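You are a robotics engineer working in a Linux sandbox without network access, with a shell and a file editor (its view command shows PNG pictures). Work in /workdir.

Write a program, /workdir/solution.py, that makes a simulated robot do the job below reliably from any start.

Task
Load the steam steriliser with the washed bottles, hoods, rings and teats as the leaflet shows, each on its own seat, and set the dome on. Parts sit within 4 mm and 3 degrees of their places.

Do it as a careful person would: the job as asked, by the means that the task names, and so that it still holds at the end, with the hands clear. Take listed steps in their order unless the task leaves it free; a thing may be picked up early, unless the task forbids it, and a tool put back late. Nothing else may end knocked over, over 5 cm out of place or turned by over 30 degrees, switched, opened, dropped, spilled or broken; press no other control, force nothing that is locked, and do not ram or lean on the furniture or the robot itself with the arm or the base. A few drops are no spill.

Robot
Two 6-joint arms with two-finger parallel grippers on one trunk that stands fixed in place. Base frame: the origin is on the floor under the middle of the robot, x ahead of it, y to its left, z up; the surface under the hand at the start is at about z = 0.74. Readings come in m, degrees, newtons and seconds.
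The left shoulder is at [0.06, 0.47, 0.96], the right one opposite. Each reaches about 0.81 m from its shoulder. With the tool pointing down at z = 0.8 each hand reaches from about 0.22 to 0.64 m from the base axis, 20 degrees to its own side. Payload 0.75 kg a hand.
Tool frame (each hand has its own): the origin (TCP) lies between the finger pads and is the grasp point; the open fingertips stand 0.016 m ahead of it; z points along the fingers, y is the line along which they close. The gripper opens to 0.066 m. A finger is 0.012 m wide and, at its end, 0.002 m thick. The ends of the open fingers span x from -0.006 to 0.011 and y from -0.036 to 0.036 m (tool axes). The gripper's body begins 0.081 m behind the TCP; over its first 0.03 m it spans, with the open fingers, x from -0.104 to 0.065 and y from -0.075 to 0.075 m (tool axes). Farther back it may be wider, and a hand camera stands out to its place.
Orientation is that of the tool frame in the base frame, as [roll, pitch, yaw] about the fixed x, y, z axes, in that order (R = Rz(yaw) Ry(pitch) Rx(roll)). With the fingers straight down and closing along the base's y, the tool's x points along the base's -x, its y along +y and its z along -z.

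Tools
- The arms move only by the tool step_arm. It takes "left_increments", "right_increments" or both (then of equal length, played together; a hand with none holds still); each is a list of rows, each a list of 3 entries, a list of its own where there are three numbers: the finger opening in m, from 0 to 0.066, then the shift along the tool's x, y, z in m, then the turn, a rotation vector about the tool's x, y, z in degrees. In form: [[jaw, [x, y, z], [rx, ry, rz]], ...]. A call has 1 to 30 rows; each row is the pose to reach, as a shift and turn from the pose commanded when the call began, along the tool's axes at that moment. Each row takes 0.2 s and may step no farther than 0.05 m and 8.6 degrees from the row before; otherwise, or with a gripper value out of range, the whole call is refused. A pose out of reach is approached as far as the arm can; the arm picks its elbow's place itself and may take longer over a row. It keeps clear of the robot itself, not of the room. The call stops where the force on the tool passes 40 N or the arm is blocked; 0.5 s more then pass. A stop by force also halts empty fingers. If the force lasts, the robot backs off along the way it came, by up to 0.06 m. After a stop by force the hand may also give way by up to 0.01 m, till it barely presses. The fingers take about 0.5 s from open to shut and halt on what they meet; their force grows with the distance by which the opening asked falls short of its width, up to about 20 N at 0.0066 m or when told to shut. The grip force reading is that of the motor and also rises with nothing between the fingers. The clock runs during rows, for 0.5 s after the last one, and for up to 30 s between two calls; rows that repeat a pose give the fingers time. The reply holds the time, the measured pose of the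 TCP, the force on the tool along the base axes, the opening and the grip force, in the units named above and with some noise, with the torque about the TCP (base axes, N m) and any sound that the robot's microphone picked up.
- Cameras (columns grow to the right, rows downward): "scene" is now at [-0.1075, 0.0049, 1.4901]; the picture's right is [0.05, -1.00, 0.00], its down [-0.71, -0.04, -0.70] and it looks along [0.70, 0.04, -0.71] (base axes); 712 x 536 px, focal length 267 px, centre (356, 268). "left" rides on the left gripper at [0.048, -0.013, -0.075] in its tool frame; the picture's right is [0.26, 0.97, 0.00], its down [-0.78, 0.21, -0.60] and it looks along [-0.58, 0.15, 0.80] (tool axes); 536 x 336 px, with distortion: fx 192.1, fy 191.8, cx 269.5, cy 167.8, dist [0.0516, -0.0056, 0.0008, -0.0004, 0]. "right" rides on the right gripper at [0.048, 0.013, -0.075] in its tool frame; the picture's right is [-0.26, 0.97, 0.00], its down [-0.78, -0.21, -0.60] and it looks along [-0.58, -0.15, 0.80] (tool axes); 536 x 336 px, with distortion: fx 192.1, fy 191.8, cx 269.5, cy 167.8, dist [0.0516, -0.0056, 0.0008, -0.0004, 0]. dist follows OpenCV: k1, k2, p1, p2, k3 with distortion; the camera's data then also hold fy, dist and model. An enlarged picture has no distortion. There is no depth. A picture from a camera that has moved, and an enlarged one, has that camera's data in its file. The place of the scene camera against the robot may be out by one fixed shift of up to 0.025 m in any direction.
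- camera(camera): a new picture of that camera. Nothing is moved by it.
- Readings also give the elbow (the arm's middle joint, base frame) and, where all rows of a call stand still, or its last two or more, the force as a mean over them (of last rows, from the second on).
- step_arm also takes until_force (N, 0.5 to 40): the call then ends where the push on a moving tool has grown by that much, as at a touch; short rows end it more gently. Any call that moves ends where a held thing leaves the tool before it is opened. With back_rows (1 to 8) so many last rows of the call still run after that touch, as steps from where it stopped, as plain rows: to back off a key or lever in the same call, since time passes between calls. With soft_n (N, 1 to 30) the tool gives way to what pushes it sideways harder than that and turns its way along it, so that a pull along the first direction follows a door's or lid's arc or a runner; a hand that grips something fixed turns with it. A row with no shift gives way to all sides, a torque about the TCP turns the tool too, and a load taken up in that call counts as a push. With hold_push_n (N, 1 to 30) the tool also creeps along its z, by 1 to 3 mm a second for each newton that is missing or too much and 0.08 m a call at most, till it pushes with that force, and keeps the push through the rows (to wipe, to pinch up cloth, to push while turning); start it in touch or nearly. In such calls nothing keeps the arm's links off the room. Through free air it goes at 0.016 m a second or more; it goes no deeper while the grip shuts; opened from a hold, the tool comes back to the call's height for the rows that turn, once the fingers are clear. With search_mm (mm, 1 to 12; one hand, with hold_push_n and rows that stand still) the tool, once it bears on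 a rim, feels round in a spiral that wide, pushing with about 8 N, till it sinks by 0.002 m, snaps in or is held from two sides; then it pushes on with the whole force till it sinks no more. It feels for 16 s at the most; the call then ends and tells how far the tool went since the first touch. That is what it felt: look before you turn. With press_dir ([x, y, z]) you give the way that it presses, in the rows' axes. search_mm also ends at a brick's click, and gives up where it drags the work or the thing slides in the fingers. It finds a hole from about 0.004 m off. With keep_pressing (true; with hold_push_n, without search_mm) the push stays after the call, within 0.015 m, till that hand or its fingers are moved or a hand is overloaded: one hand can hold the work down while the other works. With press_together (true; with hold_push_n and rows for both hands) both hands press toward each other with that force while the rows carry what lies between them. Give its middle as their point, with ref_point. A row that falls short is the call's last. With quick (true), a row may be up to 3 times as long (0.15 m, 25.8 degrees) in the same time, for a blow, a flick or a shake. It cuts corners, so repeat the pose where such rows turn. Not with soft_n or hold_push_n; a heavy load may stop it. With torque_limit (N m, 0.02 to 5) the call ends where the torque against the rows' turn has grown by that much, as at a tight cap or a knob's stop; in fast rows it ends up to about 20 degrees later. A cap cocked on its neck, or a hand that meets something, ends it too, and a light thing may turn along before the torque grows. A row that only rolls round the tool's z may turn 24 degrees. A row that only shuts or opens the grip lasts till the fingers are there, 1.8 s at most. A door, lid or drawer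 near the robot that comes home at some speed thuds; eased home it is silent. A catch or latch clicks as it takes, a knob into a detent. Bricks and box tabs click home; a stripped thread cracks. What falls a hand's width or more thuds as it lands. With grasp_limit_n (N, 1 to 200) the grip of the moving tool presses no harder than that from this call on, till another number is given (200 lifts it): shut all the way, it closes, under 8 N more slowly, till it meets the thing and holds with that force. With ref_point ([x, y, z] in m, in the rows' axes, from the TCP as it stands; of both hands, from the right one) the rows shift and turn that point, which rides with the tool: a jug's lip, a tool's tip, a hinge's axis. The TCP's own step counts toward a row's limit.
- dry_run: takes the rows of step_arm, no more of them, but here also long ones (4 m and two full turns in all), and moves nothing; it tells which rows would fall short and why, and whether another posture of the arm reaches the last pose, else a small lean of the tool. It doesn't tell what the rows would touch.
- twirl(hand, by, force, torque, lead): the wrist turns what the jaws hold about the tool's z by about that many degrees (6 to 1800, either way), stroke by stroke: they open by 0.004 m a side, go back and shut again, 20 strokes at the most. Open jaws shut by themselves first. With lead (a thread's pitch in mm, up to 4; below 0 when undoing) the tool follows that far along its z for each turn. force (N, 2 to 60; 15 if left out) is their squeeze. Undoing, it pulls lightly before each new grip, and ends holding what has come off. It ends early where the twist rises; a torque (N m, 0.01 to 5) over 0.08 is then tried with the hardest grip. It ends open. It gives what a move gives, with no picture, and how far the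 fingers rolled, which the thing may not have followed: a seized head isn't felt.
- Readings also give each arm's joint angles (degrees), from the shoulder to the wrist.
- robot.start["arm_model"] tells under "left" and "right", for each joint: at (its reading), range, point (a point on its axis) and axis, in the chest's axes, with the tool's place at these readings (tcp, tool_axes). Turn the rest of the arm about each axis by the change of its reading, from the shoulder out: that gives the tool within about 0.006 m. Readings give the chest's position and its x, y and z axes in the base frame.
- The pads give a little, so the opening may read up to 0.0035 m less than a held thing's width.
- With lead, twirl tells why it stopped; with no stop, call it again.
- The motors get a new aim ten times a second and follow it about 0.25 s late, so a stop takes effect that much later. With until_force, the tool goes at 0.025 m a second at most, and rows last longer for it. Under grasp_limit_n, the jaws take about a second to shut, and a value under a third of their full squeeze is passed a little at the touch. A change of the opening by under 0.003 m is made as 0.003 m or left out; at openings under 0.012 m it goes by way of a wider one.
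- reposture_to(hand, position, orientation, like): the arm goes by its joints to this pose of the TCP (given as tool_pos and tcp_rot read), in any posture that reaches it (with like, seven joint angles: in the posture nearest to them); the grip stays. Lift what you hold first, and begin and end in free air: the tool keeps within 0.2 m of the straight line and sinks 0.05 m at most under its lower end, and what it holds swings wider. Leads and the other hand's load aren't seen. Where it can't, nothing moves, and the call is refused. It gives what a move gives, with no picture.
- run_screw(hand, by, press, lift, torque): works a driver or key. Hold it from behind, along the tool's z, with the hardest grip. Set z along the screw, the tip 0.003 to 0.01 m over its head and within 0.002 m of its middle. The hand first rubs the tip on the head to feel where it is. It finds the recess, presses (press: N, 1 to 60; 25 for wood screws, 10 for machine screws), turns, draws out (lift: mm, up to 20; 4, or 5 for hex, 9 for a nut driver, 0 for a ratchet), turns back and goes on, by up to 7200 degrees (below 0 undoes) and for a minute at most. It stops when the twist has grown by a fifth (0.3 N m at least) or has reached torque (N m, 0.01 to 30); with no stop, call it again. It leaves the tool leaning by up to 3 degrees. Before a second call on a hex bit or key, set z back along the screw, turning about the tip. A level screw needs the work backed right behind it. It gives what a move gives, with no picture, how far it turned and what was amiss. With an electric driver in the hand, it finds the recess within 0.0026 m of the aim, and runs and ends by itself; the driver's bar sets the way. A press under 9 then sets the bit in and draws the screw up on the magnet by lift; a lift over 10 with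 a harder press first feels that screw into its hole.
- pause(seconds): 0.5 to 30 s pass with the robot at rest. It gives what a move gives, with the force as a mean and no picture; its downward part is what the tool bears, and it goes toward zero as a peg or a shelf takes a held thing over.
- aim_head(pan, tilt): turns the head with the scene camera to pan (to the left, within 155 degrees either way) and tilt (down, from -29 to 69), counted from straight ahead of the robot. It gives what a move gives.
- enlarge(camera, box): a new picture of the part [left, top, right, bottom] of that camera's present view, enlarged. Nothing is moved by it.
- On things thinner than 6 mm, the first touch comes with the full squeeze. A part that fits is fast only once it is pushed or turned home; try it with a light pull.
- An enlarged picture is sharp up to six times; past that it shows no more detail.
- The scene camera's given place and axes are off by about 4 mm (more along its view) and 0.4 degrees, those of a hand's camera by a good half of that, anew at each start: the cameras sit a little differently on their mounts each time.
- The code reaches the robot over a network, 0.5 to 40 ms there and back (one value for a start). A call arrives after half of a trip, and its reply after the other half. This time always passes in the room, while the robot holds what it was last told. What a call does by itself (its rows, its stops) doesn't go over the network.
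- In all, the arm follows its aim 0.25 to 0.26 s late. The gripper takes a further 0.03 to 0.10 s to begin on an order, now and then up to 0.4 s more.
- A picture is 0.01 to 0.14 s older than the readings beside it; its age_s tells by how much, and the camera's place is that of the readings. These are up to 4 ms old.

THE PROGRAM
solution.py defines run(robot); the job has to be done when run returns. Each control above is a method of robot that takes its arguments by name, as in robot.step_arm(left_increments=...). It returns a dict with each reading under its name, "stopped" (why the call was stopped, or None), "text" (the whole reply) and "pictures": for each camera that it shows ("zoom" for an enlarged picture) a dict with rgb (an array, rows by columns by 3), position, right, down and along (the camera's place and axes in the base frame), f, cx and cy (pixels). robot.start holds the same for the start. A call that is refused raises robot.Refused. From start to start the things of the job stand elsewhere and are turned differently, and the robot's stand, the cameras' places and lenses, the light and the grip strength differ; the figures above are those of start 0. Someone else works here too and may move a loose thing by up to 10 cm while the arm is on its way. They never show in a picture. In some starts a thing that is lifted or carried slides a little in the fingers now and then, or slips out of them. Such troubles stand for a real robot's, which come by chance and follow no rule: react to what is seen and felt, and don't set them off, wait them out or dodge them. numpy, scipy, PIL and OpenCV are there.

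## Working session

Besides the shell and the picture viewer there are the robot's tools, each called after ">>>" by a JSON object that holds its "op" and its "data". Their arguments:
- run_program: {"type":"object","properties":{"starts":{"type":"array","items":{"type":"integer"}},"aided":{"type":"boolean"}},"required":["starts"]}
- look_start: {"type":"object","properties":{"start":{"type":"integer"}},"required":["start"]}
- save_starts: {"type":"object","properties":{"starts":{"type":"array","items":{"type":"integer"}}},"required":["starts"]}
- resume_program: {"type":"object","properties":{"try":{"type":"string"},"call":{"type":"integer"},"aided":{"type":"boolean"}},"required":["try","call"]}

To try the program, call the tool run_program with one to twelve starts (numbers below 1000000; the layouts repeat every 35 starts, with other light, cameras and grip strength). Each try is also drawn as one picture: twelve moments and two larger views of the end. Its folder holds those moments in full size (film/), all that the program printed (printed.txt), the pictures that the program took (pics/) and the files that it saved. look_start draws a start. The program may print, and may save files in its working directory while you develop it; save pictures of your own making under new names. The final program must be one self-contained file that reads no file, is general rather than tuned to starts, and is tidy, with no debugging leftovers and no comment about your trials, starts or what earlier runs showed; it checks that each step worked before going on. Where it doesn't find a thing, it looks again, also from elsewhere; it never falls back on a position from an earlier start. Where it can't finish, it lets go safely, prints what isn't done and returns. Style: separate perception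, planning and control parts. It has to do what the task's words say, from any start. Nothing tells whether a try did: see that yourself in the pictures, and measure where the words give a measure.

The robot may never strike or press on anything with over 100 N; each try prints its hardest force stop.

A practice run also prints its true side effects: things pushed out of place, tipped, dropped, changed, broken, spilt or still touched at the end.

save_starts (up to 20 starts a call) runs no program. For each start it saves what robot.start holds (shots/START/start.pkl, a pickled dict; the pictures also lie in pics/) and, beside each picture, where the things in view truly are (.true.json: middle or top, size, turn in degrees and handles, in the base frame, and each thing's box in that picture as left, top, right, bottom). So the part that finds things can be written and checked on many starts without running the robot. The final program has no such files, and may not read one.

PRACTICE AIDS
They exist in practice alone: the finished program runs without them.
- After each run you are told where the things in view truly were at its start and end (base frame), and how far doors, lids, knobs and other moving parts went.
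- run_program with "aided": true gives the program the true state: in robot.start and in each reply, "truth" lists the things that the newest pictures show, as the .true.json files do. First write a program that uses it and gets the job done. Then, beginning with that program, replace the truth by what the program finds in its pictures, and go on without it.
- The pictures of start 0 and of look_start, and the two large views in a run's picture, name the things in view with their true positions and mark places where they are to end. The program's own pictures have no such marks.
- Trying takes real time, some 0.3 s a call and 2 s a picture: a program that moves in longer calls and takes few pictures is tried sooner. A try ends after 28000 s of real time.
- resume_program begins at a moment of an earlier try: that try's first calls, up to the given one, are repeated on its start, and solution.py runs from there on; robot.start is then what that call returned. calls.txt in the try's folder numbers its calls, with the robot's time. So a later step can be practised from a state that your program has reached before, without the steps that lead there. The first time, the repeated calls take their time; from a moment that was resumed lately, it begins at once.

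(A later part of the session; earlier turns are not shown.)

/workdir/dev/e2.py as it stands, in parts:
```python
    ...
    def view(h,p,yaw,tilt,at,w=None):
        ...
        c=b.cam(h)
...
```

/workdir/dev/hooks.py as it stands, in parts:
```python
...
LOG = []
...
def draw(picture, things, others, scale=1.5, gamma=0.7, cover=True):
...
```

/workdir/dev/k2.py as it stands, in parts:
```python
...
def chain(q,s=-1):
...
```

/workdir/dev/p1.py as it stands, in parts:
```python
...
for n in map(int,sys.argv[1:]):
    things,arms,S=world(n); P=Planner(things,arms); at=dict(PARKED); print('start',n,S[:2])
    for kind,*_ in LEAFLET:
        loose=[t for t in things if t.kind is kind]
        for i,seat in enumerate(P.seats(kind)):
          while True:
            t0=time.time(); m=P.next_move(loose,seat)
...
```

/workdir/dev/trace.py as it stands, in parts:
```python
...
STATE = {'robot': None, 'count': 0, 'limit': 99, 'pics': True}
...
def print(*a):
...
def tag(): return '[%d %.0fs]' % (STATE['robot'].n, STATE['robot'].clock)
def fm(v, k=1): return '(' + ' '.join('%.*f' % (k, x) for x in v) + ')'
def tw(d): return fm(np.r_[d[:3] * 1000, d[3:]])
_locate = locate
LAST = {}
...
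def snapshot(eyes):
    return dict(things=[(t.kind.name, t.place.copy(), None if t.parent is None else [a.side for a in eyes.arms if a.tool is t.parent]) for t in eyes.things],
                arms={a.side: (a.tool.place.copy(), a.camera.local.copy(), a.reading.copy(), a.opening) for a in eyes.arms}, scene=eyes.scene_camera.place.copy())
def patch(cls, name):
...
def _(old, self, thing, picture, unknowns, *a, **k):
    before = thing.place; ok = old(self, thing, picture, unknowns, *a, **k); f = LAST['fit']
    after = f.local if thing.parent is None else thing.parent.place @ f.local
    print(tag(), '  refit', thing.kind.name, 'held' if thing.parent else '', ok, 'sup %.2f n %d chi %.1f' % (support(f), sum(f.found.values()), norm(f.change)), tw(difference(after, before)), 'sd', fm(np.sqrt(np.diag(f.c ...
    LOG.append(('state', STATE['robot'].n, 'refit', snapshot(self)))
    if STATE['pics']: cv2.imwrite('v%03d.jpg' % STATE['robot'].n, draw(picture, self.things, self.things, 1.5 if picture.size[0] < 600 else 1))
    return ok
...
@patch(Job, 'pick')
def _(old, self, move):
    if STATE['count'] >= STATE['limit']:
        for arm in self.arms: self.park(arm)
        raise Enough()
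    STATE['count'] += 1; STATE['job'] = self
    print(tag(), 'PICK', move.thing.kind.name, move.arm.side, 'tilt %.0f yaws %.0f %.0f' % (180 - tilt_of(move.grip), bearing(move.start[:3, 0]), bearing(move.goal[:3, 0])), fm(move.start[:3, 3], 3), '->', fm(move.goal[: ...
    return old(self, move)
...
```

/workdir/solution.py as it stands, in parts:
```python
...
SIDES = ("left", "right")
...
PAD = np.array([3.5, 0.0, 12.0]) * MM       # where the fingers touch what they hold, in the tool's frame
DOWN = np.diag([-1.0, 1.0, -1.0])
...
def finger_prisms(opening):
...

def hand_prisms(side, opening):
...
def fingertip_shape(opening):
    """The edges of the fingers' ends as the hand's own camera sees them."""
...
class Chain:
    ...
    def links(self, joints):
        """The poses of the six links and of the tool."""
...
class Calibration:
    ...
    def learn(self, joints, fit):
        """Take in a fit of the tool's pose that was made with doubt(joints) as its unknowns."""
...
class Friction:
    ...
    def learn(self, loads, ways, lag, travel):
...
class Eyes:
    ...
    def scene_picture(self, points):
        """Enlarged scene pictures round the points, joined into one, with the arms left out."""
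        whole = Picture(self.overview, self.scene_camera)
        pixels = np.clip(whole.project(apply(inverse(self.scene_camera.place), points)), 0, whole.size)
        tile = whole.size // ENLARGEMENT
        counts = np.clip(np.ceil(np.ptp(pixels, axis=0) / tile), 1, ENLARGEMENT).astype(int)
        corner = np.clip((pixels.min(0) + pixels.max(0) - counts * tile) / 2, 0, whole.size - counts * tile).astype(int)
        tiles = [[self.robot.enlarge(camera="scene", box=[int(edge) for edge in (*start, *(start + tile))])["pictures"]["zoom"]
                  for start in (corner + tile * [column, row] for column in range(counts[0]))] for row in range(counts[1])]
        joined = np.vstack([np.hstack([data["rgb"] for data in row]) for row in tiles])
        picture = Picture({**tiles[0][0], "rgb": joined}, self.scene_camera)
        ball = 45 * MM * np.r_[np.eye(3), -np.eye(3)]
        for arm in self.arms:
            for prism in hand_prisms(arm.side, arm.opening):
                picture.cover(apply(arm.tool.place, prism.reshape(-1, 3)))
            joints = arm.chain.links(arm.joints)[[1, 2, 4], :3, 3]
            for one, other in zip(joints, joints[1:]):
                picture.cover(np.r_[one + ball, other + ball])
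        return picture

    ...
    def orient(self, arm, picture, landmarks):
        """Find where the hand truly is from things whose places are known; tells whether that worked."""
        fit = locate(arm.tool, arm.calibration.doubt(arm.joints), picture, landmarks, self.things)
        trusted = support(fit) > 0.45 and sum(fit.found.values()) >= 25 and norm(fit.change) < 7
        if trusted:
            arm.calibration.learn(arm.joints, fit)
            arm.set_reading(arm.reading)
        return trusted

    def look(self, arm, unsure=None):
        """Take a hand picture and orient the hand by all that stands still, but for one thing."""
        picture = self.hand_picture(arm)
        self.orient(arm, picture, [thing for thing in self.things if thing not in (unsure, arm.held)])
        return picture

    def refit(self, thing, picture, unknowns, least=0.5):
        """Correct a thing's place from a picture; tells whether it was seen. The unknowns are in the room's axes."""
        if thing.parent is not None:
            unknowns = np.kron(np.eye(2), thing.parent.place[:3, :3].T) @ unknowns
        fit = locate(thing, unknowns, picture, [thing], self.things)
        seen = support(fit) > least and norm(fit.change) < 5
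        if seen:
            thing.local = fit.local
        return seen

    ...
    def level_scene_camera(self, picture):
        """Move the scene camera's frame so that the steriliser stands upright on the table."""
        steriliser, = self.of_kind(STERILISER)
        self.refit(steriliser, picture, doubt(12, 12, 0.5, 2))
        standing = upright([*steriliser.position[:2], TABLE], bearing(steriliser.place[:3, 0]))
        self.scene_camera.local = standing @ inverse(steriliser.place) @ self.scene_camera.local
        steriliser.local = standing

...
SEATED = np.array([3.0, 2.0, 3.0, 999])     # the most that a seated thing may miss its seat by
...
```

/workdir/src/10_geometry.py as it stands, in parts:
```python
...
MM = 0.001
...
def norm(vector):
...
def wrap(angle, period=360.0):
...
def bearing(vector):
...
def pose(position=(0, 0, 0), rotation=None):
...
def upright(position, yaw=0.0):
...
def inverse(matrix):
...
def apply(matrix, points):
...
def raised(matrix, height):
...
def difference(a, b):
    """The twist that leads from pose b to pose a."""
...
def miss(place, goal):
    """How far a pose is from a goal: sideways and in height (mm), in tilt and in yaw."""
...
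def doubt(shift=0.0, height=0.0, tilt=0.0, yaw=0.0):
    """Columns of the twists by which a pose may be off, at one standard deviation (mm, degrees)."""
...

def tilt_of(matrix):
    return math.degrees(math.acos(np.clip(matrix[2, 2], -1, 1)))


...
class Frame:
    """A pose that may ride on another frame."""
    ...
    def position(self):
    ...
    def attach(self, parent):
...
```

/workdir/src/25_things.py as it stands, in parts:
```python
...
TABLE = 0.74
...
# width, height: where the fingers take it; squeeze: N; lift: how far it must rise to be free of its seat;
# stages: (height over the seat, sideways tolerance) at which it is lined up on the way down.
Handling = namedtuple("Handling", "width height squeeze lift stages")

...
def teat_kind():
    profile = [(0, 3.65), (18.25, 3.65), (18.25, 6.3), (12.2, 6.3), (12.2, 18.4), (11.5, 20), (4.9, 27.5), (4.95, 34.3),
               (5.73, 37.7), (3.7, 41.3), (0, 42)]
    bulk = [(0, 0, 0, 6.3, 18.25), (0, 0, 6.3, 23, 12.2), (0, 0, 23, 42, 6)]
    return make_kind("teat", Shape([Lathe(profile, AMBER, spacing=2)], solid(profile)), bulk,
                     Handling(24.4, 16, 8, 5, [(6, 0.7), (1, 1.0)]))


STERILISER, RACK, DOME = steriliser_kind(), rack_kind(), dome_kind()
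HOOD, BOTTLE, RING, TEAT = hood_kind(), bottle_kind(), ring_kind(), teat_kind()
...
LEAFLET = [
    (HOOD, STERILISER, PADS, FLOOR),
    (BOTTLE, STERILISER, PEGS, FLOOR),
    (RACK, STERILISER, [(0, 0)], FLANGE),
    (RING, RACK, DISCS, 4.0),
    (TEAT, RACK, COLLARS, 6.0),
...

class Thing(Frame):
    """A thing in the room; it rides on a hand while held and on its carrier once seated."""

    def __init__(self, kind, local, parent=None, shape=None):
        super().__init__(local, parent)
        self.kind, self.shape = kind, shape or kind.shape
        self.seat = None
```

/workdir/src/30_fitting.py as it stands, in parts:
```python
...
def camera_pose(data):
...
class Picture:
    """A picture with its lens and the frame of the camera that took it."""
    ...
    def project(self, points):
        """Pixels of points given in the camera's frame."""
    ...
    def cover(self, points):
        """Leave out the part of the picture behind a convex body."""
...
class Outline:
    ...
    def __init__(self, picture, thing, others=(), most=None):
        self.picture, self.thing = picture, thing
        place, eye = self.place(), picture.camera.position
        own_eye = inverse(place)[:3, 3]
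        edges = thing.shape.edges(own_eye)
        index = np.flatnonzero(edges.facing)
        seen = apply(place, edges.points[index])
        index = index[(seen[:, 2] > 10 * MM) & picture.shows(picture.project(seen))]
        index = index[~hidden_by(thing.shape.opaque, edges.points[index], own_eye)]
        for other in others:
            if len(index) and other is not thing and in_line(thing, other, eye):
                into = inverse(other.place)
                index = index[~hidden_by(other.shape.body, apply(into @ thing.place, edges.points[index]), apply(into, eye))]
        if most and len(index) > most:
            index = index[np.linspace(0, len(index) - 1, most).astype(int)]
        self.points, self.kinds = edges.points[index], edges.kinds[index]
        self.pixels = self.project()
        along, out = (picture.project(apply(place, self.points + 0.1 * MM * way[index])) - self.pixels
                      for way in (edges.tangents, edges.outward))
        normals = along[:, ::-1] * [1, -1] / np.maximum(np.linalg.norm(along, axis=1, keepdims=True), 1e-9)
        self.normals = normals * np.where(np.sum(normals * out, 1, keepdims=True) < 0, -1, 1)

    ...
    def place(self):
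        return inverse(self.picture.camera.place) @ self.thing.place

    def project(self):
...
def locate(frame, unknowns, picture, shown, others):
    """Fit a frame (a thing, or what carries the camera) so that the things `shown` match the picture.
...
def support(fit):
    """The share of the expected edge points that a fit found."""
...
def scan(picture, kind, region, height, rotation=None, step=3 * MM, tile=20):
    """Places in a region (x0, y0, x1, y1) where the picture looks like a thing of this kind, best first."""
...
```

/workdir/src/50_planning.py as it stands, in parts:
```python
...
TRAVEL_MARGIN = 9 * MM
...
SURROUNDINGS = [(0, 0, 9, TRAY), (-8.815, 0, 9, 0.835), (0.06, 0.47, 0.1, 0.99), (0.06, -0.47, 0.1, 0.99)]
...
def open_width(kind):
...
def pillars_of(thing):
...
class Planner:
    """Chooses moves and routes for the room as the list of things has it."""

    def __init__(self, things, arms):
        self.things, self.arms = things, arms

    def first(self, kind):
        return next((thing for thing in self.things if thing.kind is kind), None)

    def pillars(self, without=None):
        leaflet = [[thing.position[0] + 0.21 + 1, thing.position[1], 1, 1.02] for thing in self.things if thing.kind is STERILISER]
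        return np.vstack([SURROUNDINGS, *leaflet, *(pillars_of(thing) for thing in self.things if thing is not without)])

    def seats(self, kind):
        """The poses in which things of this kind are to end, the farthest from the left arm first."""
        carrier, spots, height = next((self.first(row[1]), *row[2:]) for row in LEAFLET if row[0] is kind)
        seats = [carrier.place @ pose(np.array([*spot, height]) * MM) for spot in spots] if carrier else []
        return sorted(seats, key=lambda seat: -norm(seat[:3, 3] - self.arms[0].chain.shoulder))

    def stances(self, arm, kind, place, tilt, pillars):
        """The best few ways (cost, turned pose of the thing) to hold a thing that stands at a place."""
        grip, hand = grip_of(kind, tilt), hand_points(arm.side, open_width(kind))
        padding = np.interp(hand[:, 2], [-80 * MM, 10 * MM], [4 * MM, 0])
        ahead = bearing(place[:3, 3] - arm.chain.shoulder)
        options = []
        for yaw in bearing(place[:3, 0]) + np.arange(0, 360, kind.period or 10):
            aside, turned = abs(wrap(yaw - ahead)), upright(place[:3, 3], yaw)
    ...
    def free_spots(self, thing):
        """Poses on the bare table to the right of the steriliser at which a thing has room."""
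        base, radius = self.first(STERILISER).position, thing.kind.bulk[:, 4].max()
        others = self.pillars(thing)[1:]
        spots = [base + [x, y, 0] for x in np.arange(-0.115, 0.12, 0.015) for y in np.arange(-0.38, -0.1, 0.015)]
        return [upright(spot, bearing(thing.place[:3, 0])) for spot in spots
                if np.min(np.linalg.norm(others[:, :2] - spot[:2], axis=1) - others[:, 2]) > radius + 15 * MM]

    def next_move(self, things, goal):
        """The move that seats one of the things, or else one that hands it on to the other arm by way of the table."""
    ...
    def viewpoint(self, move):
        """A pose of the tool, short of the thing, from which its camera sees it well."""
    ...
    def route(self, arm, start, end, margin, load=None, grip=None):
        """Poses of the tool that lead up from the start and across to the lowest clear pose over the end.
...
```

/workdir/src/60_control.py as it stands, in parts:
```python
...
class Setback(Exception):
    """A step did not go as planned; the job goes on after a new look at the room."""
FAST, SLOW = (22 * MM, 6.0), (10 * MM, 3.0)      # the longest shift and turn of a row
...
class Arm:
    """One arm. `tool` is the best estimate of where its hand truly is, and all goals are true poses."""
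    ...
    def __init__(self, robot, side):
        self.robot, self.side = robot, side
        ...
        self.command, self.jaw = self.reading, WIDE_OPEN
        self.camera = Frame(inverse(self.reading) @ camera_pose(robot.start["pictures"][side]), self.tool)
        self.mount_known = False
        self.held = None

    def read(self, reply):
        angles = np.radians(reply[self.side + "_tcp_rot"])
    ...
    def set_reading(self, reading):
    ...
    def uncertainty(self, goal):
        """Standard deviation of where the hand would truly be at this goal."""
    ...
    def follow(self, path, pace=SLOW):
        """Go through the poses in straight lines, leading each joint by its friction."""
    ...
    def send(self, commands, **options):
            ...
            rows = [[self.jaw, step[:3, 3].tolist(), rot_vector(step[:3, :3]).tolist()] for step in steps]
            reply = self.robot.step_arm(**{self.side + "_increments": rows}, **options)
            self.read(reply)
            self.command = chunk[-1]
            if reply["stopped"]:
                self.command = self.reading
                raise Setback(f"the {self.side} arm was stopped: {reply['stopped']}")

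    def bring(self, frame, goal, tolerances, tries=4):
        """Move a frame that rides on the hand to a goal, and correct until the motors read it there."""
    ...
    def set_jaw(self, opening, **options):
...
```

```bash
cd /workdir && cp -r src old/src_ctx3 && python3 - <<'E'
import re
def sub(f,a,b,n=1):
    s=open(f).read(); assert s.count(a)>=1,(f,a); open(f,'w').write(s.replace(a,b) if n==0 else s.replace(a,b,n))
# geometry
sub('src/10_geometry.py','''def tilt_of(matrix):''','''def about(point, twists):
    """The same twists, turning about a point that lies so far from the origin."""
    return np.r_[twists[:3] + np.cross(point, np.radians(twists[3:]), axis=0), twists[3:]]


def tilt_of(matrix):''')
# things
sub('src/25_things.py','''        self.kind, self.shape = kind, shape or kind.shape
        self.seat = None
''','''        self.kind, self.shape = kind, shape or kind.shape
        self.squash = 1.0       # how far a grip has narrowed it along its y axis

    def sits_on(self, seat):
        off = inverse(seat) @ self.place
        turn = abs(wrap(bearing(off[:3, 0]), self.kind.period)) if self.kind.period else 0.0
        return bool(np.all([norm(off[:2, 3]) / MM, abs(off[2, 3]) / MM, tilt_of(off), turn] < SEATED))


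class Room(list):
    """The things whose places are known."""

    def of_kind(self, kind):
        return [thing for thing in self if thing.kind is kind]

    def seats(self, kind):
        """The poses in which things of this kind are to end, each with its carrier."""
        return [(carrier.place @ pose(np.array([*spot, height]) * MM), carrier)
                for placed, carrying, spots, height in LEAFLET if placed is kind
                for carrier in self.of_kind(carrying) for spot in spots]

    def is_seated(self, thing):
        return any(thing.sits_on(seat) for seat, _ in self.seats(thing.kind))

    def loose(self, kind):
        return [thing for thing in self.of_kind(kind) if not self.is_seated(thing)]

    def free_seats(self, kind):
        return [seat for seat, _ in self.seats(kind) if not any(thing.sits_on(seat) for thing in self.of_kind(kind))]

    def undone(self):
        """For each step of the leaflet that is not finished: the kind and how many of it are not seated."""
        counts = [(kind, kind.count - sum(map(self.is_seated, self.of_kind(kind)))) for kind, *_ in LEAFLET]
        return [(kind, count) for kind, count in counts if count]

    def settle(self, thing):
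        """Let a thing that was seen on a seat rest level on it and ride on its carrier."""
        for seat, carrier in self.seats(thing.kind):
            if thing.sits_on(seat):
                thing.attach(None)
                thing.local = upright([*thing.position[:2], seat[2, 3]], bearing(thing.place[:3, 0]))
                thing.attach(carrier)
''')
sub('src/25_things.py','''class Thing(Frame):''','''SEATED = np.array([3.2, 2.5, 3.0, 2.5])     # the most that a thing may miss its seat by, as `miss` tells it


class Thing(Frame):''')
sub('src/25_things.py',''']


SEATED''',''']
SEATED''')
sub('src/25_things.py','''# stages: (height over the seat, sideways tolerance) at which it is lined up on the way down.
Handling = namedtuple("Handling", "width height squeeze lift stages")''','''# stages: (height over the seat, sideways tolerance) at which it is lined up on the way down; soft: it gives in a grip.
Handling = namedtuple("Handling", "width height squeeze lift stages soft", defaults=[False])''')
sub('src/25_things.py','Handling(24.4, 16, 8, 5, [(6, 0.7), (1, 1.0)])','Handling(24.4, 16, 8, 5, [(6, 0.8), (1, 1.0)], soft=True)')
# fitting
sub('src/30_fitting.py','own_eye = inverse(place)[:3, 3]','own_eye = np.linalg.inv(place)[:3, 3]')
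sub('src/30_fitting.py','return inverse(self.picture.camera.place) @ self.thing.place\n','return inverse(self.picture.camera.place) @ self.thing.place * [1, self.thing.squash, 1, 1]\n')
E
cat > src/40_seeing.py <<'E'
# =====================================================================================
# Perception: what the cameras tell about the room and the hands
# =====================================================================================

WORKSPACE = (0.15, -0.52, 0.80, 0.72)       # x0, y0, x1, y1 of the table top that is searched
ENLARGEMENT = 4


def standing_doubt(thing, shift):
    """How a thing at rest may be off."""
    return doubt(shift, 2, 3 if tilt_of(thing.place) > 2 else 0, 0.7 * shift if thing.kind.period else 0)


def grip_doubt(thing, slide):
    """How a held thing may be off, in the tool's axes: it slides and turns most readily between the pads."""
    return about(PAD - thing.local[:3, 3], np.diag([slide * MM, 0.8 * MM, slide * MM, 1.2, 1.5 * slide, 1.2]))


class Eyes:
    """Keeps the room, and the hands' calibrations, in step with the pictures."""

    def __init__(self, robot, arms, room):
        self.robot, self.arms, self.room = robot, arms, room
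        self.overview = robot.start["pictures"]["scene"]
        self.scene_camera = Frame(camera_pose(self.overview))
        self.levelled = False

    def scene_picture(self, points):
        """Enlarged scene pictures round the points, joined into one, with the arms left out."""
        whole = Picture(self.overview, self.scene_camera)
        pixels = np.clip(whole.project(apply(inverse(self.scene_camera.place), points)), 0, whole.size)
        tile = whole.size // ENLARGEMENT
        counts = np.clip(np.ceil(np.ptp(pixels, axis=0) / tile), 1, ENLARGEMENT).astype(int)
        corner = np.clip((pixels.min(0) + pixels.max(0) - counts * tile) / 2, 0, whole.size - counts * tile).astype(int)
        tiles = [[self.robot.enlarge(camera="scene", box=[int(edge) for edge in (*start, *(start + tile))])["pictures"]["zoom"]
                  for start in (corner + tile * [column, row] for column in range(counts[0]))] for row in range(counts[1])]
        joined = np.vstack([np.hstack([data["rgb"] for data in row]) for row in tiles])
        picture = Picture({**tiles[0][0], "rgb": joined}, self.scene_camera)
        ball = 45 * MM * np.r_[np.eye(3), -np.eye(3)]
        for arm in self.arms:
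            for prism in hand_prisms(arm.side, arm.opening):
                picture.cover(apply(arm.tool.place, prism.reshape(-1, 3)))
            joints = arm.chain.links(arm.joints)[[1, 2, 4], :3, 3]
            for one, other in zip(joints, joints[1:]):
                picture.cover(np.r_[one + ball, other + ball])
        return picture

    def close_up(self, thing):
        return self.scene_picture([apply(thing.place, thing.shape.middle)])

    def hand_picture(self, arm):
        data = self.robot.camera(camera=arm.side)["pictures"][arm.side]
        picture = Picture(data, arm.camera)
        if not arm.mount_known and arm.held is None:
            fingers = Thing(None, np.eye(4), arm.tool, fingertip_shape(arm.opening))
            unknowns = np.kron(np.eye(2), arm.camera.local[:3, :3]) @ doubt(1.3, 2.6, 0.15, 0.15)
            fit = locate(arm.camera, unknowns, picture, [fingers], [])
            if support(fit) > 0.7:
                arm.camera.local, arm.mount_known = fit.local, True
        for prism in finger_prisms(arm.opening):
            picture.cover(apply(arm.tool.place, prism.reshape(-1, 3)))
        return picture

    def orient(self, arm, picture, landmarks):
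        """Find where the hand truly is from things whose places are known; tells whether that worked."""
        fit = locate(arm.tool, arm.calibration.doubt(arm.joints), picture, landmarks, self.room)
        trusted = support(fit) > 0.45 and sum(fit.found.values()) >= 25 and norm(fit.change) < 7
        if trusted:
            arm.calibration.learn(arm.joints, fit)
            arm.set_reading(arm.reading)
        return trusted

    def look(self, arm, unsure=None):
        """Take a hand picture and orient the hand by all that stands still, but for one thing."""
        picture = self.hand_picture(arm)
        self.orient(arm, picture, [thing for thing in self.room if thing not in (unsure, arm.held)])
        return picture

    def refit(self, thing, picture, unknowns, least=0.4):
        """Correct a thing's place from a picture; tells whether it was seen."""
        fit = locate(thing, unknowns, picture, [thing], self.room)
        seen = support(fit) > least and norm(fit.change) < 5
        if seen:
            thing.local = fit.local
        return seen

    def see_in_hand(self, arm, picture):
        """Correct the place of a held thing; the dome's rim hangs too far below the hand's own camera."""
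        thing = arm.held
        seen = self.refit(thing, picture, grip_doubt(thing, 1.5), 0.5) or self.refit(thing, picture, grip_doubt(thing, 6))
        if thing.kind is DOME:
            return self.refit(thing, self.close_up(thing), about(PAD - thing.local[:3, 3], doubt(0.3, 0.3, 2, 2)))
        return seen

    def see_at_rest(self, thing, picture):
        """Correct the place of a thing that has been let go, and may have come to rest askew."""
        yaw = 2 if thing.kind.period else 0
        return self.refit(thing, picture, doubt(1.5, 1.5, 1.5, yaw), 0.5) or self.refit(thing, picture, doubt(4, 4, 6, yaw))

    def is_gone(self, thing, picture):
        """Whether the picture has a free view of a thing's place and does not show it there."""
        fit = locate(thing, doubt(1.5), picture, [thing], self.room)
        return fit.expected[thing] >= 20 and support(fit) < (0.2 if self.room.is_seated(thing) else 0.45)

    def find(self, kind, picture):
        """Add the missing upright things of a kind, where the picture shows them on free ground."""
        wanted = kind.count - len(self.room.of_kind(kind))
        for _, place in scan(picture, kind, WORKSPACE, kind.ground)[:4 * wanted + 8] if wanted else []:
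            if any(norm(place[:2, 3] - other.position[:2]) < 0.8 * (kind.bulk[:, 4].max() + other.kind.bulk[:, 4].max())
                   for other in self.room):
                continue
            unknowns = doubt(3, 0 if self.levelled else 12, 0, 5 if kind.period else 0)
            thing = Thing(kind, place)
            fits = []
            for yaw in range(-kind.period // 2, max(kind.period // 2, 1), 15):
                thing.local = upright(place[:3, 3], yaw)
                fits.append(locate(thing, unknowns, picture, [thing], self.room))
            best = max(fits, key=support)
            if support(best) > 0.55:
                thing.local = best.local
                self.room.append(thing)
                if len(self.room.of_kind(kind)) == kind.count:
                    break

    def level_scene_camera(self, steriliser, picture):
        """Move the scene camera's frame so that the steriliser stands upright on the table."""
        self.refit(steriliser, picture, doubt(12, 12, 0.5, 2))
        standing = upright([*steriliser.position[:2], TABLE], bearing(steriliser.place[:3, 0]))
        self.scene_camera.local = standing @ inverse(steriliser.place) @ self.scene_camera.local
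        steriliser.local, self.levelled = standing, True

    def survey(self):
        """Look over the whole table: forget the things that have gone, and find those that are missing."""
        x0, y0, x1, y1 = WORKSPACE
        picture = self.scene_picture([(x, y, z) for x in (x0, x1) for y in (y0, y1) for z in (TABLE, TABLE + 0.1)])
        for thing in list(self.room):
            if self.is_gone(thing, picture):
                self.room.remove(thing)
        self.find(STERILISER, picture)
        if not self.levelled:
            if not self.room:
                raise Setback("the steriliser is not to be seen")
            self.level_scene_camera(self.room[0], picture)
        for kind in (DOME, RACK, RING, TEAT, BOTTLE, HOOD):
            self.find(kind, picture)
        return picture
E
python3 - <<'E'
def sub(f,a,b,n=1):
    s=open(f).read(); assert s.count(a)>=1,(f,a); open(f,'w').write(s.replace(a,b) if n==0 else s.replace(a,b,n))
f='/workdir/src/50_planning.py'
sub(f,'''    """Chooses moves and routes for the room as the list of things has it."""

    def __init__(self, things, arms):
        self.things, self.arms = things, arms

    def first(self, kind):
        return next((thing for thing in self.things if thing.kind is kind), None)

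    def pillars(self, without=None):
        leaflet = [[thing.position[0] + 0.21 + 1, thing.position[1], 1, 1.02] for thing in self.things if thing.kind is STERILISER]
        return np.vstack([SURROUNDINGS, *leaflet, *(pillars_of(thing) for thing in self.things if thing is not without)])

    def seats(self, kind):
        """The poses in which things of this kind are to end, the farthest from the left arm first."""
        carrier, spots, height = next((self.first(row[1]), *row[2:]) for row in LEAFLET if row[0] is kind)
        seats = [carrier.place @ pose(np.array([*spot, height]) * MM) for spot in spots] if carrier else []
        return sorted(seats, key=lambda seat: -norm(seat[:3, 3] - self.arms[0].chain.shoulder))
''','''    """Chooses moves and routes for the room as it is known."""

    def __init__(self, arms, room):
        self.arms, self.room = arms, room

    def pillars(self, without=None):
        leaflet = [[thing.position[0] + 0.21 + 1, thing.position[1], 1, 1.02] for thing in self.room.of_kind(STERILISER)]
        return np.vstack([SURROUNDINGS, *leaflet, *(pillars_of(thing) for thing in self.room if thing is not without)])

    def next_seat(self, kind):
        """The free seat that is farthest from the left arm, which has to reach over the nearer ones."""
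        return max(self.room.free_seats(kind), key=lambda seat: norm(seat[:3, 3] - self.arms[0].chain.shoulder))
''')
sub(f,'self.first(STERILISER).position','self.room.of_kind(STERILISER)[0].position')
f='/workdir/src/60_control.py'
sub(f,'''        self.held = None

''','''        self.held = self.taken_from = None

''')
sub(f,'''            reply = self.robot.step_arm(**{self.side + "_increments": rows}, **options)
''','''            try:
                reply = self.robot.step_arm(**{self.side + "_increments": rows}, **options)
            except self.robot.Refused as refusal:
                raise Setback(f"a move of the {self.side} arm was refused: {refusal}") from refusal
''')
s=open(f).read()+'''
    def feels(self, kind):
        """Whether the shut fingers stand as far apart as they would on such a thing."""
        return -9 < self.opening / MM - kind.handling.width < 5

    def grasp(self, thing):
        self.set_jaw(0, grasp_limit_n=thing.kind.handling.squeeze)
        if not self.feels(thing.kind):
            self.set_jaw(open_width(thing.kind))
            raise Setback(f"the fingers missed the {thing.kind.name}")
        self.held, self.taken_from = thing, thing.place
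        thing.attach(self.tool)
        if thing.kind.handling.soft:
            thing.squash = (self.opening / MM + 0.7) / thing.kind.handling.width

    def release(self):
        thing, self.held = self.held, None
        thing.attach(None)
        thing.squash = 1.0
        self.set_jaw(open_width(thing.kind))
'''
open(f,'w').write(s)
E
cat > src/70_job.py <<'E'
# =====================================================================================
# The job
# =====================================================================================

PARKED = {"left": pose([0.25, 0.55, 1.1], DOWN), "right": pose([0.25, -0.5, 1.1], DOWN)}
MOST_SETBACKS = 4


class Job:
    def __init__(self, robot):
        self.room = Room()
        self.arms = [Arm(robot, side) for side in SIDES]
        self.eyes = Eyes(robot, self.arms, self.room)
        self.planner = Planner(self.arms, self.room)

    def travel(self, arm, goal):
        """Go by a clear way to a pose over the goal; tells whether the reach allowed that."""
        margin = TRAVEL_MARGIN + 2 * max(arm.uncertainty(arm.tool.place), arm.uncertainty(goal))
        path, whole = self.planner.route(arm, arm.tool.place, goal, margin, arm.held, arm.held and inverse(arm.held.local))
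        arm.follow(path, FAST)
        return whole

    def park(self, arm):
        if miss(arm.tool.place, PARKED[arm.side])[0] > 50:
            self.travel(arm, PARKED[arm.side])

    def approach(self, arm, goal, unsure=None):
        """Come to hover over the goal, with looks on the way until the hand's place is sure."""
        for _ in range(6):
            arrived = self.travel(arm, goal)
            picture = self.eyes.look(arm, unsure)
            if arrived and arm.uncertainty(goal) < 3 * MM:
                return picture
        raise Setback(f"the {arm.side} hand could not get its bearings")

    def rehearse(self, move):
        """Get the hand's bearings at the goal while it is empty, as a wide load will block its camera's view."""
        goal = move.goal @ move.grip
        if move.thing.kind.count == 1 and move.arm.uncertainty(goal) > 1.6 * MM:
            self.approach(move.arm, goal @ pose([0, 0, -60 * MM]))
            self.approach(move.arm, goal)

    def pick(self, move):
        arm, thing = move.arm, move.thing

        def sight(picture, shift):
            if not self.eyes.refit(thing, picture, standing_doubt(thing, shift)):
                raise Setback(f"the {thing.kind.name} is not where it was")

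        thing.attach(None)
        thing.local = move.start
        sight(self.approach(arm, self.planner.viewpoint(move), thing), 3)
        self.approach(arm, thing.place @ move.grip, thing)
        above = max(arm.tool.position[2] - (thing.place @ move.grip)[2, 3], 0)
        arm.bring(arm.tool, raised(thing.place @ move.grip, above), [2, 5, 2, 2])
        arm.bring(arm.tool, thing.place @ move.grip, [1.5, 1.5, 1.5, 2])
        sight(self.eyes.look(arm, thing), 1.5)
        if np.any(miss(arm.tool.place, thing.place @ move.grip) > [1.3, 1.5, 1.5, 2]):
            arm.bring(arm.tool, thing.place @ move.grip, [1.3, 1.5, 1.5, 2])
        arm.grasp(thing)
        arm.follow([raised(arm.tool.place, (thing.kind.handling.lift + 5) * MM)])
        self.check_grip(arm, self.eyes.look(arm))

    def check_grip(self, arm, picture):
        if not (arm.feels(arm.held.kind) and self.eyes.see_in_hand(arm, picture)):
            raise Setback(f"the {arm.held.kind.name} is not seen in the hand")

    def line_up(self, arm, goal, sideways):
        """Bring the held thing to a pose, and correct until the pictures show it there."""
        tolerances = np.array([sideways, 1.5, 1.2, 2])
        for _ in range(4):
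            arm.bring(arm.held, goal, tolerances * 0.7)
            self.check_grip(arm, self.eyes.look(arm))
            if np.all(miss(arm.held.place, goal) < tolerances):
                return
        if np.any(miss(arm.held.place, goal) > 2 * tolerances):
            raise Setback(f"the {arm.held.kind.name} does not go to its place")

    def put(self, arm, goal):
        thing = arm.held
        self.check_grip(arm, self.approach(arm, goal @ inverse(thing.local)))
        arm.bring(thing, raised(goal, thing.position[2] - goal[2, 3]), [2, 5, 2, 2])
        for height, sideways in thing.kind.handling.stages:
            self.line_up(arm, raised(goal, height * MM), sideways)
        arm.release()
        thing.local = goal
        self.travel(arm, arm.tool.place)
        picture = self.eyes.look(arm, thing)
        if not self.eyes.see_at_rest(thing, self.eyes.close_up(thing) if thing.kind is DOME else picture):
            self.room.remove(thing)
            raise Setback(f"the {thing.kind.name} is not seen where it was put")
        self.room.settle(thing)
        if miss(thing.place, goal)[0] > 4 or not thing.sits_on(goal):
            raise Setback(f"the {thing.kind.name} sits askew")

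    def stand_back(self):
        """Put back what the hands hold, and take them out of the way."""
        for arm in self.arms:
            if arm.held and arm.feels(arm.held.kind):
                self.put(arm, arm.taken_from)
            elif arm.held:
                self.room.remove(arm.held)
                arm.release()
            self.park(arm)

    def do_step(self, kind):
        """Seat all things of one kind."""
        while self.room.free_seats(kind):
            if not self.room.loose(kind):
                raise Setback(f"a {kind.name} is not to be found")
            move = self.planner.next_move(self.room.loose(kind), self.planner.next_seat(kind))
            if move is None:
                raise Setback(f"there is no way to bring a {kind.name} to its seat")
            for arm in self.arms:
                if arm is not move.arm:
                    self.park(arm)
            move.arm.jaw = open_width(kind)
            self.rehearse(move)
            self.pick(move)
            self.put(move.arm, move.goal)

    def run(self):
        setbacks = 0
        while setbacks < MOST_SETBACKS:
            try:
                self.stand_back()
                self.eyes.survey()
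                if not self.room.undone():
                    print("The steriliser is loaded and its dome is on.")
                    return
                self.do_step(self.room.undone()[0][0])
            except Setback as setback:
                print(f"Setback: {setback}.")
                setbacks += 1
        print("Not done:", ", ".join(f"{count} x {kind.name}" for kind, count in self.room.undone()))


def run(robot):
    Job(robot).run()
E
python3 - <<'E'
def sub(f,a,b,n=1):
    s=open(f).read(); assert s.count(a)>=1,(f,a); open(f,'w').write(s.replace(a,b) if n==0 else s.replace(a,b,n))
f='/workdir/dev/trace.py'
sub(f,'for t in eyes.things]','for t in eyes.room]')
sub(f,"None if t.parent is None else [a.side","[a.side")
sub(f,"draw(picture, self.things, self.things,","draw(picture, self.room, self.room,")
sub(f,"'held' if thing.parent else ''","'held' if any(a.held is thing for a in self.arms) else '', 'scene' if picture.camera is self.scene_camera else ''")
sub(f,'''def _(old, self, move):
    print(tag(), 'PUT', move.thing.kind.name, 'grip error', tw(difference(move.thing.local, inverse(move.grip))))
    return old(self, move)''','''def _(old, self, arm, goal):
    t = arm.held
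    print(tag(), 'PUT', t.kind.name, 'grip error', tw(difference(t.local, inverse(STATE['move'].grip))))
    STATE['goal'] = goal
    return old(self, arm, goal)
@patch(Eyes, 'see_at_rest')
def _(old, self, thing, picture):
    r = old(self, thing, picture); print(tag(), 'REST', thing.kind.name, r, 'sup %.2f' % support(LAST['fit']), fm(miss(thing.place, STATE['goal'])))
    return r
@patch(Eyes, 'see_in_hand')
def _(old, self, arm, picture):
    r = old(self, arm, picture)
    if arm.held.kind is RACK:
        p = self.close_up(arm.held); U = arm.calibration.doubt(arm.joints)
        for name, V in (('prior', U), ('free', doubt(5, 5, 1, 1))):
            f = _locate(arm.tool, V, p, [arm.held], self.room)
            print(tag(), '  scene says', name, 'sup %.2f' % support(f), tw(difference(f.local @ arm.held.local, arm.held.place)))
    return r
@patch(Eyes, 'is_gone')
def _(old, self, thing, picture):
    r = old(self, thing, picture); f = LAST['fit']
    LAST.setdefault('gone', []).append('%s%s%s %d/%d %.1f' % ('GONE ' if r else '', thing.kind.name[:3], '*' if self.room.is_seated(thing) else '', f.found[thing], f.expected[thing], norm(f.change) * 1.5))
    return r
@patch(Eyes, 'survey')
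def _(old, self):
    LAST['gone'] = []; p = old(self)
    print(tag(), 'SURVEY', len(self.room), '|'.join(LAST['gone']))
    LOG.append(('state', STATE['robot'].n, 'survey', snapshot(self)))
    cv2.imwrite('s%03d.jpg' % STATE['robot'].n, draw(p, self.room, self.room, 1))
    return p
_init = Setback.__init__
def _setback(self, *a):
    _init(self, *a); print(tag(), 'SETBACK', *a)
Setback.__init__ = _setback''')
sub(f,"STATE['job'] = self","STATE['job'] = self; STATE['move'] = move")
f='/workdir/dev/p1.py'
sub(f,"P=Planner(things,arms)","things=Room(things); P=Planner(arms,things)")
sub(f,"for i,seat in enumerate(P.seats(kind)):\n","for i in range(kind.count):\n          seat=P.next_seat(kind)\n")
E
python3 dev/build.py dev/hooks.py dev/trace.py && python3 -c "
import ast;ast.parse(open('/workdir/solution.py').read())" && python3 dev/p1.py 0 8; cat dev/t1.py
```

```text
1592 lines
start 0 [0.476, 0.05]
   hood left cost 3.42 tilt 50 yaws -30 0 clear [14.4  7.3] stretch 0.326 0.554 t 0.7 [ 0.476  -0.0214]
   bottle left cost 1.21 tilt 30 yaws -40 -30 clear [20.2 14.4] stretch 0.461 0.573 t 0.3 [ 0.5265 -0.0005]
   rack right cost 1.54 tilt 50 yaws 90 90 clear [15.5  9.1] stretch 0.362 0.561 t 0.1 [0.476 0.05 ]
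   ring left cost 5.90 tilt 44 yaws 10 -0 clear [3.6 3.6] stretch 0.348 0.564 t 0.6 [ 0.476 -0.013]
   ring left cost 5.79 tilt 44 yaws -100 -100 clear [3.6 3.6] stretch 0.428 0.585 t 0.4 [0.539 0.05 ]
   teat left cost 6.47 tilt 30 yaws 0 -20 clear [10.   2.3] stretch 0.306 0.583 t 0.3 [0.522 0.004]
   dome right cost 1.36 tilt 56 yaws 40 70 clear [30.  24.9] stretch 0.402 0.522 t 0.2 [0.476 0.05 ]
start 8 [0.426, 0.15]
   hood left cost 3.36 tilt 10 yaws -40 -160 clear [17.2  5.8] stretch 0.394 0.566 t 0.7 [0.4974 0.15  ]
   bottle left cost 0.29 tilt 10 yaws -60 -30 clear [23.  24.2] stretch 0.481 0.540 t 0.6 [0.4765 0.0995]
   rack left cost 0.69 tilt 30 yaws -90 -90 clear [22.   9.1] stretch 0.535 0.453 t 0.1 [0.426 0.15 ]
   ring left cost 3.65 tilt 0 yaws -50 -50 clear [6. 6.] stretch 0.334 0.563 t 0.7 [0.489 0.15 ]
   teat left cost 2.04 tilt 0 yaws 30 40 clear [12.   8.6] stretch 0.280 0.578 t 0.8 [0.472 0.104]
   dome right cost 0.14 tilt 30 yaws 40 50 clear [30. 30.] stretch 0.457 0.400 t 0.6 [ 0.311 -0.065]
   dome left cost 0.31 tilt 37 yaws -60 -50 clear [30.  25.1] stretch 0.483 0.408 t 0.2 [0.426 0.15 ]
exec(open('dev/common.py').read())
for r in (0,3,11,14):
    run,log,start=load_run(f'007_start{r}')
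    d=mosaic(run,[e for e in log if e[2]=='enlarge'])
    class R: pass
    R.start=start
    e=Eyes(R,[]); e.scene_picture=lambda pts:Picture(d,e.scene_camera)
    t=time.time(); p=e.survey(); print(time.time()-t,len(e.things),difference(e.scene_camera.place,camera_pose(d)))
    if r in(0,14): versus_truth(e.things,start['truth'])
    else:
        S=e.things[0].position
    if r==3:
        cam=e.scene_camera.place
        for u,v in [(1170,328),(1710,360)]:
            ray=cam[:3,:3]@[*((np.array([u,v])-p.centre)/p.focal),1]; print(cam[:3,3]+ray*(TABLE-cam[2,3])/ray[2]-S)
        for u,v in [(700,715),(2000,865)]:
            ray=cam[:3,:3]@[*((np.array([u,v])-p.centre)/p.focal),1]; print(cam[:3,3]+ray*(.83-cam[2,3])/ray[2])
```

>>> {"op": "run_program", "data": {"starts": [0,8]}}

```text
start 0: the program ran to its end; ended at 112 s after 77 calls; force stops 0; side effects: st hood is still touched; picture: runs/012_start0/film.png
truly, at the start (base frame, m): steam steriliser middle [0.476, 0.05, 0.832], turned -90.0 degrees; purple washed hood middle [0.512, 0.467, 0.767], turned -86.0 degrees; purple washed ring middle [0.438, 0.462, 0.754], turned -86.0 degrees; purple washed bottle middle [0.599, 0.399, 0.79], turned 94.0 degrees; amber teat middle [0.37, 0.457, 0.765], turned -86.0 degrees; purple washed hood middle [0.517, 0.393, 0.767], turned -86.0 degrees; purple washed ring middle [0.443, 0.388, 0.754], turned -86.0 degrees; amber teat middle [0.375, 0.384, 0.765], turned -86.0 degrees; purple washed bottle middle [0.594, 0.473, 0.79], turned 94.0 degrees; purple washed bottle middle [0.604, 0.325, 0.79], turned 94.0 degrees; purple washed hood middle [0.522, 0.32, 0.767], turned -86.0 degrees; purple washed ring middle [0.448, 0.314, 0.754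], turned -86.0 degrees; upper rack middle [0.396, -0.185, 0.762], turned -90.0 degrees; amber teat middle [0.38, 0.31, 0.765], turned -86.0 degrees; purple washed bottle middle [0.609, 0.251, 0.79], turned 94.0 degrees; purple washed hood middle [0.527, 0.246, 0.767], turned -86.0 degrees
truly, at the end (base frame, m): steam steriliser middle [0.476, 0.05, 0.832], turned -90.0 degrees; purple washed hood middle [0.547, 0.052, 0.823], turned -98.0 degrees; purple washed ring middle [0.438, 0.462, 0.754], turned -86.0 degrees; purple washed bottle middle [0.599, 0.399, 0.79], turned 94.0 degrees; amber teat middle [0.37, 0.457, 0.765], turned -86.0 degrees; purple washed hood middle [0.517, 0.391, 0.842], turned -85.0 degrees; purple washed ring middle [0.443, 0.388, 0.754], turned -86.0 degrees; amber teat middle [0.375, 0.384, 0.765], turned -86.0 degrees; purple washed bottle middle [0.594, 0.473, 0.79], turned 94.0 degrees; purple washed bottle middle [0.604, 0.325, 0.79], turned 94.0 degrees; purple washed hood middle [0.522, 0.32, 0.767], turned -86.0 degrees; purple washed ring middle [0.448, 0.314, 0.754], turned -86.0 degrees; upper rack middle [0.396, -0.185, 0.762], turned -90.0 degrees; amber teat middle [0.38, 0.31, 0.765], turned -86.0 degrees; purple washed bottle middle [0.609, 0.251, 0.79], turned 94.0 degrees; purple washed hood middle [0.527, 0.246, 0.767], turned -86.0 degrees
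Setback: the hood is not seen where it was put.
Setback: the hood does not go to its place.
Setback: the hood is not seen in the hand.
Setback: the hood is not seen in the hand.
Not done: 4 x hood, 4 x bottle, 1 x rack, 4 x ring, 4 x teat, 1 x dome
END [77 112s] real 140

start 8: the program ran to its end; ended at 195 s after 166 calls; force stops 0; side effects: none; picture: runs/012_start8/film.png
truly, at the start (base frame, m): steam steriliser middle [0.426, 0.15, 0.832], turned -90.0 degrees; purple washed hood middle [0.461, 0.556, 0.767], turned -91.0 degrees; purple washed ring middle [0.382, 0.576, 0.754], turned -126.0 degrees; purple washed bottle middle [0.542, 0.481, 0.79], turned 89.0 degrees; amber teat middle [0.319, 0.557, 0.765], turned -91.0 degrees; purple washed hood middle [0.46, 0.482, 0.767], turned -91.0 degrees; purple washed ring middle [0.386, 0.483, 0.754], turned -91.0 degrees; amber teat middle [0.318, 0.483, 0.765], turned -91.0 degrees; purple washed bottle middle [0.543, 0.555, 0.79], turned 89.0 degrees; purple washed bottle middle [0.541, 0.407, 0.79], turned 89.0 degrees; purple washed hood middle [0.459, 0.408, 0.767], turned -91.0 degrees; purple washed ring middle [0.385, 0.409, 0.754], turned -91.0 degrees; upper rack middle [0.346, -0.085, 0.762], turned -90.0 degrees; amber teat middle [0.317, 0.409, 0.765], turned -91.0 degrees; purple washed bottle middle [0.541, 0.333, 0.79], turned 89.0 degrees; purple washed hood middle [0.459, 0.334, 0.767], turned -91.0 degrees
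truly, at the end (base frame, m): steam steriliser middle [0.426, 0.15, 0.832], turned -90.0 degrees; purple washed hood middle [0.505, 0.176, 0.828], turned -122.0 degrees; purple washed ring middle [0.382, 0.576, 0.754], turned -126.0 degrees; purple washed bottle middle [0.542, 0.481, 0.79], turned 89.0 degrees; amber teat middle [0.319, 0.557, 0.765], turned -91.0 degrees; purple washed hood middle [0.62, 0.238, 0.763], turned 57.0 degrees; purple washed ring middle [0.386, 0.483, 0.754], turned -91.0 degrees; amber teat middle [0.318, 0.483, 0.765], turned -91.0 degrees; purple washed bottle middle [0.543, 0.555, 0.79], turned 89.0 degrees; purple washed bottle middle [0.541, 0.407, 0.79], turned 89.0 degrees; purple washed hood middle [0.425, 0.079, 0.823], turned 20.0 degrees; purple washed ring middle [0.385, 0.409, 0.754], turned -91.0 degrees; upper rack middle [0.346, -0.085, 0.762], turned -90.0 degrees; amber teat middle [0.317, 0.409, 0.765], turned -91.0 degrees; purple washed bottle middle [0.541, 0.333, 0.79], turned 89.0 degrees; purple washed hood middle [0.426, 0.221, 0.823], turned -131.0 degrees
Setback: the hood is not seen where it was put.
Setback: a hood is not to be found.
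Setback: a hood is not to be found.
Setback: a hood is not to be found.
Not done: 2 x hood, 4 x bottle, 1 x rack, 4 x ring, 4 x teat, 1 x dome
END [166 194s] real 255
```

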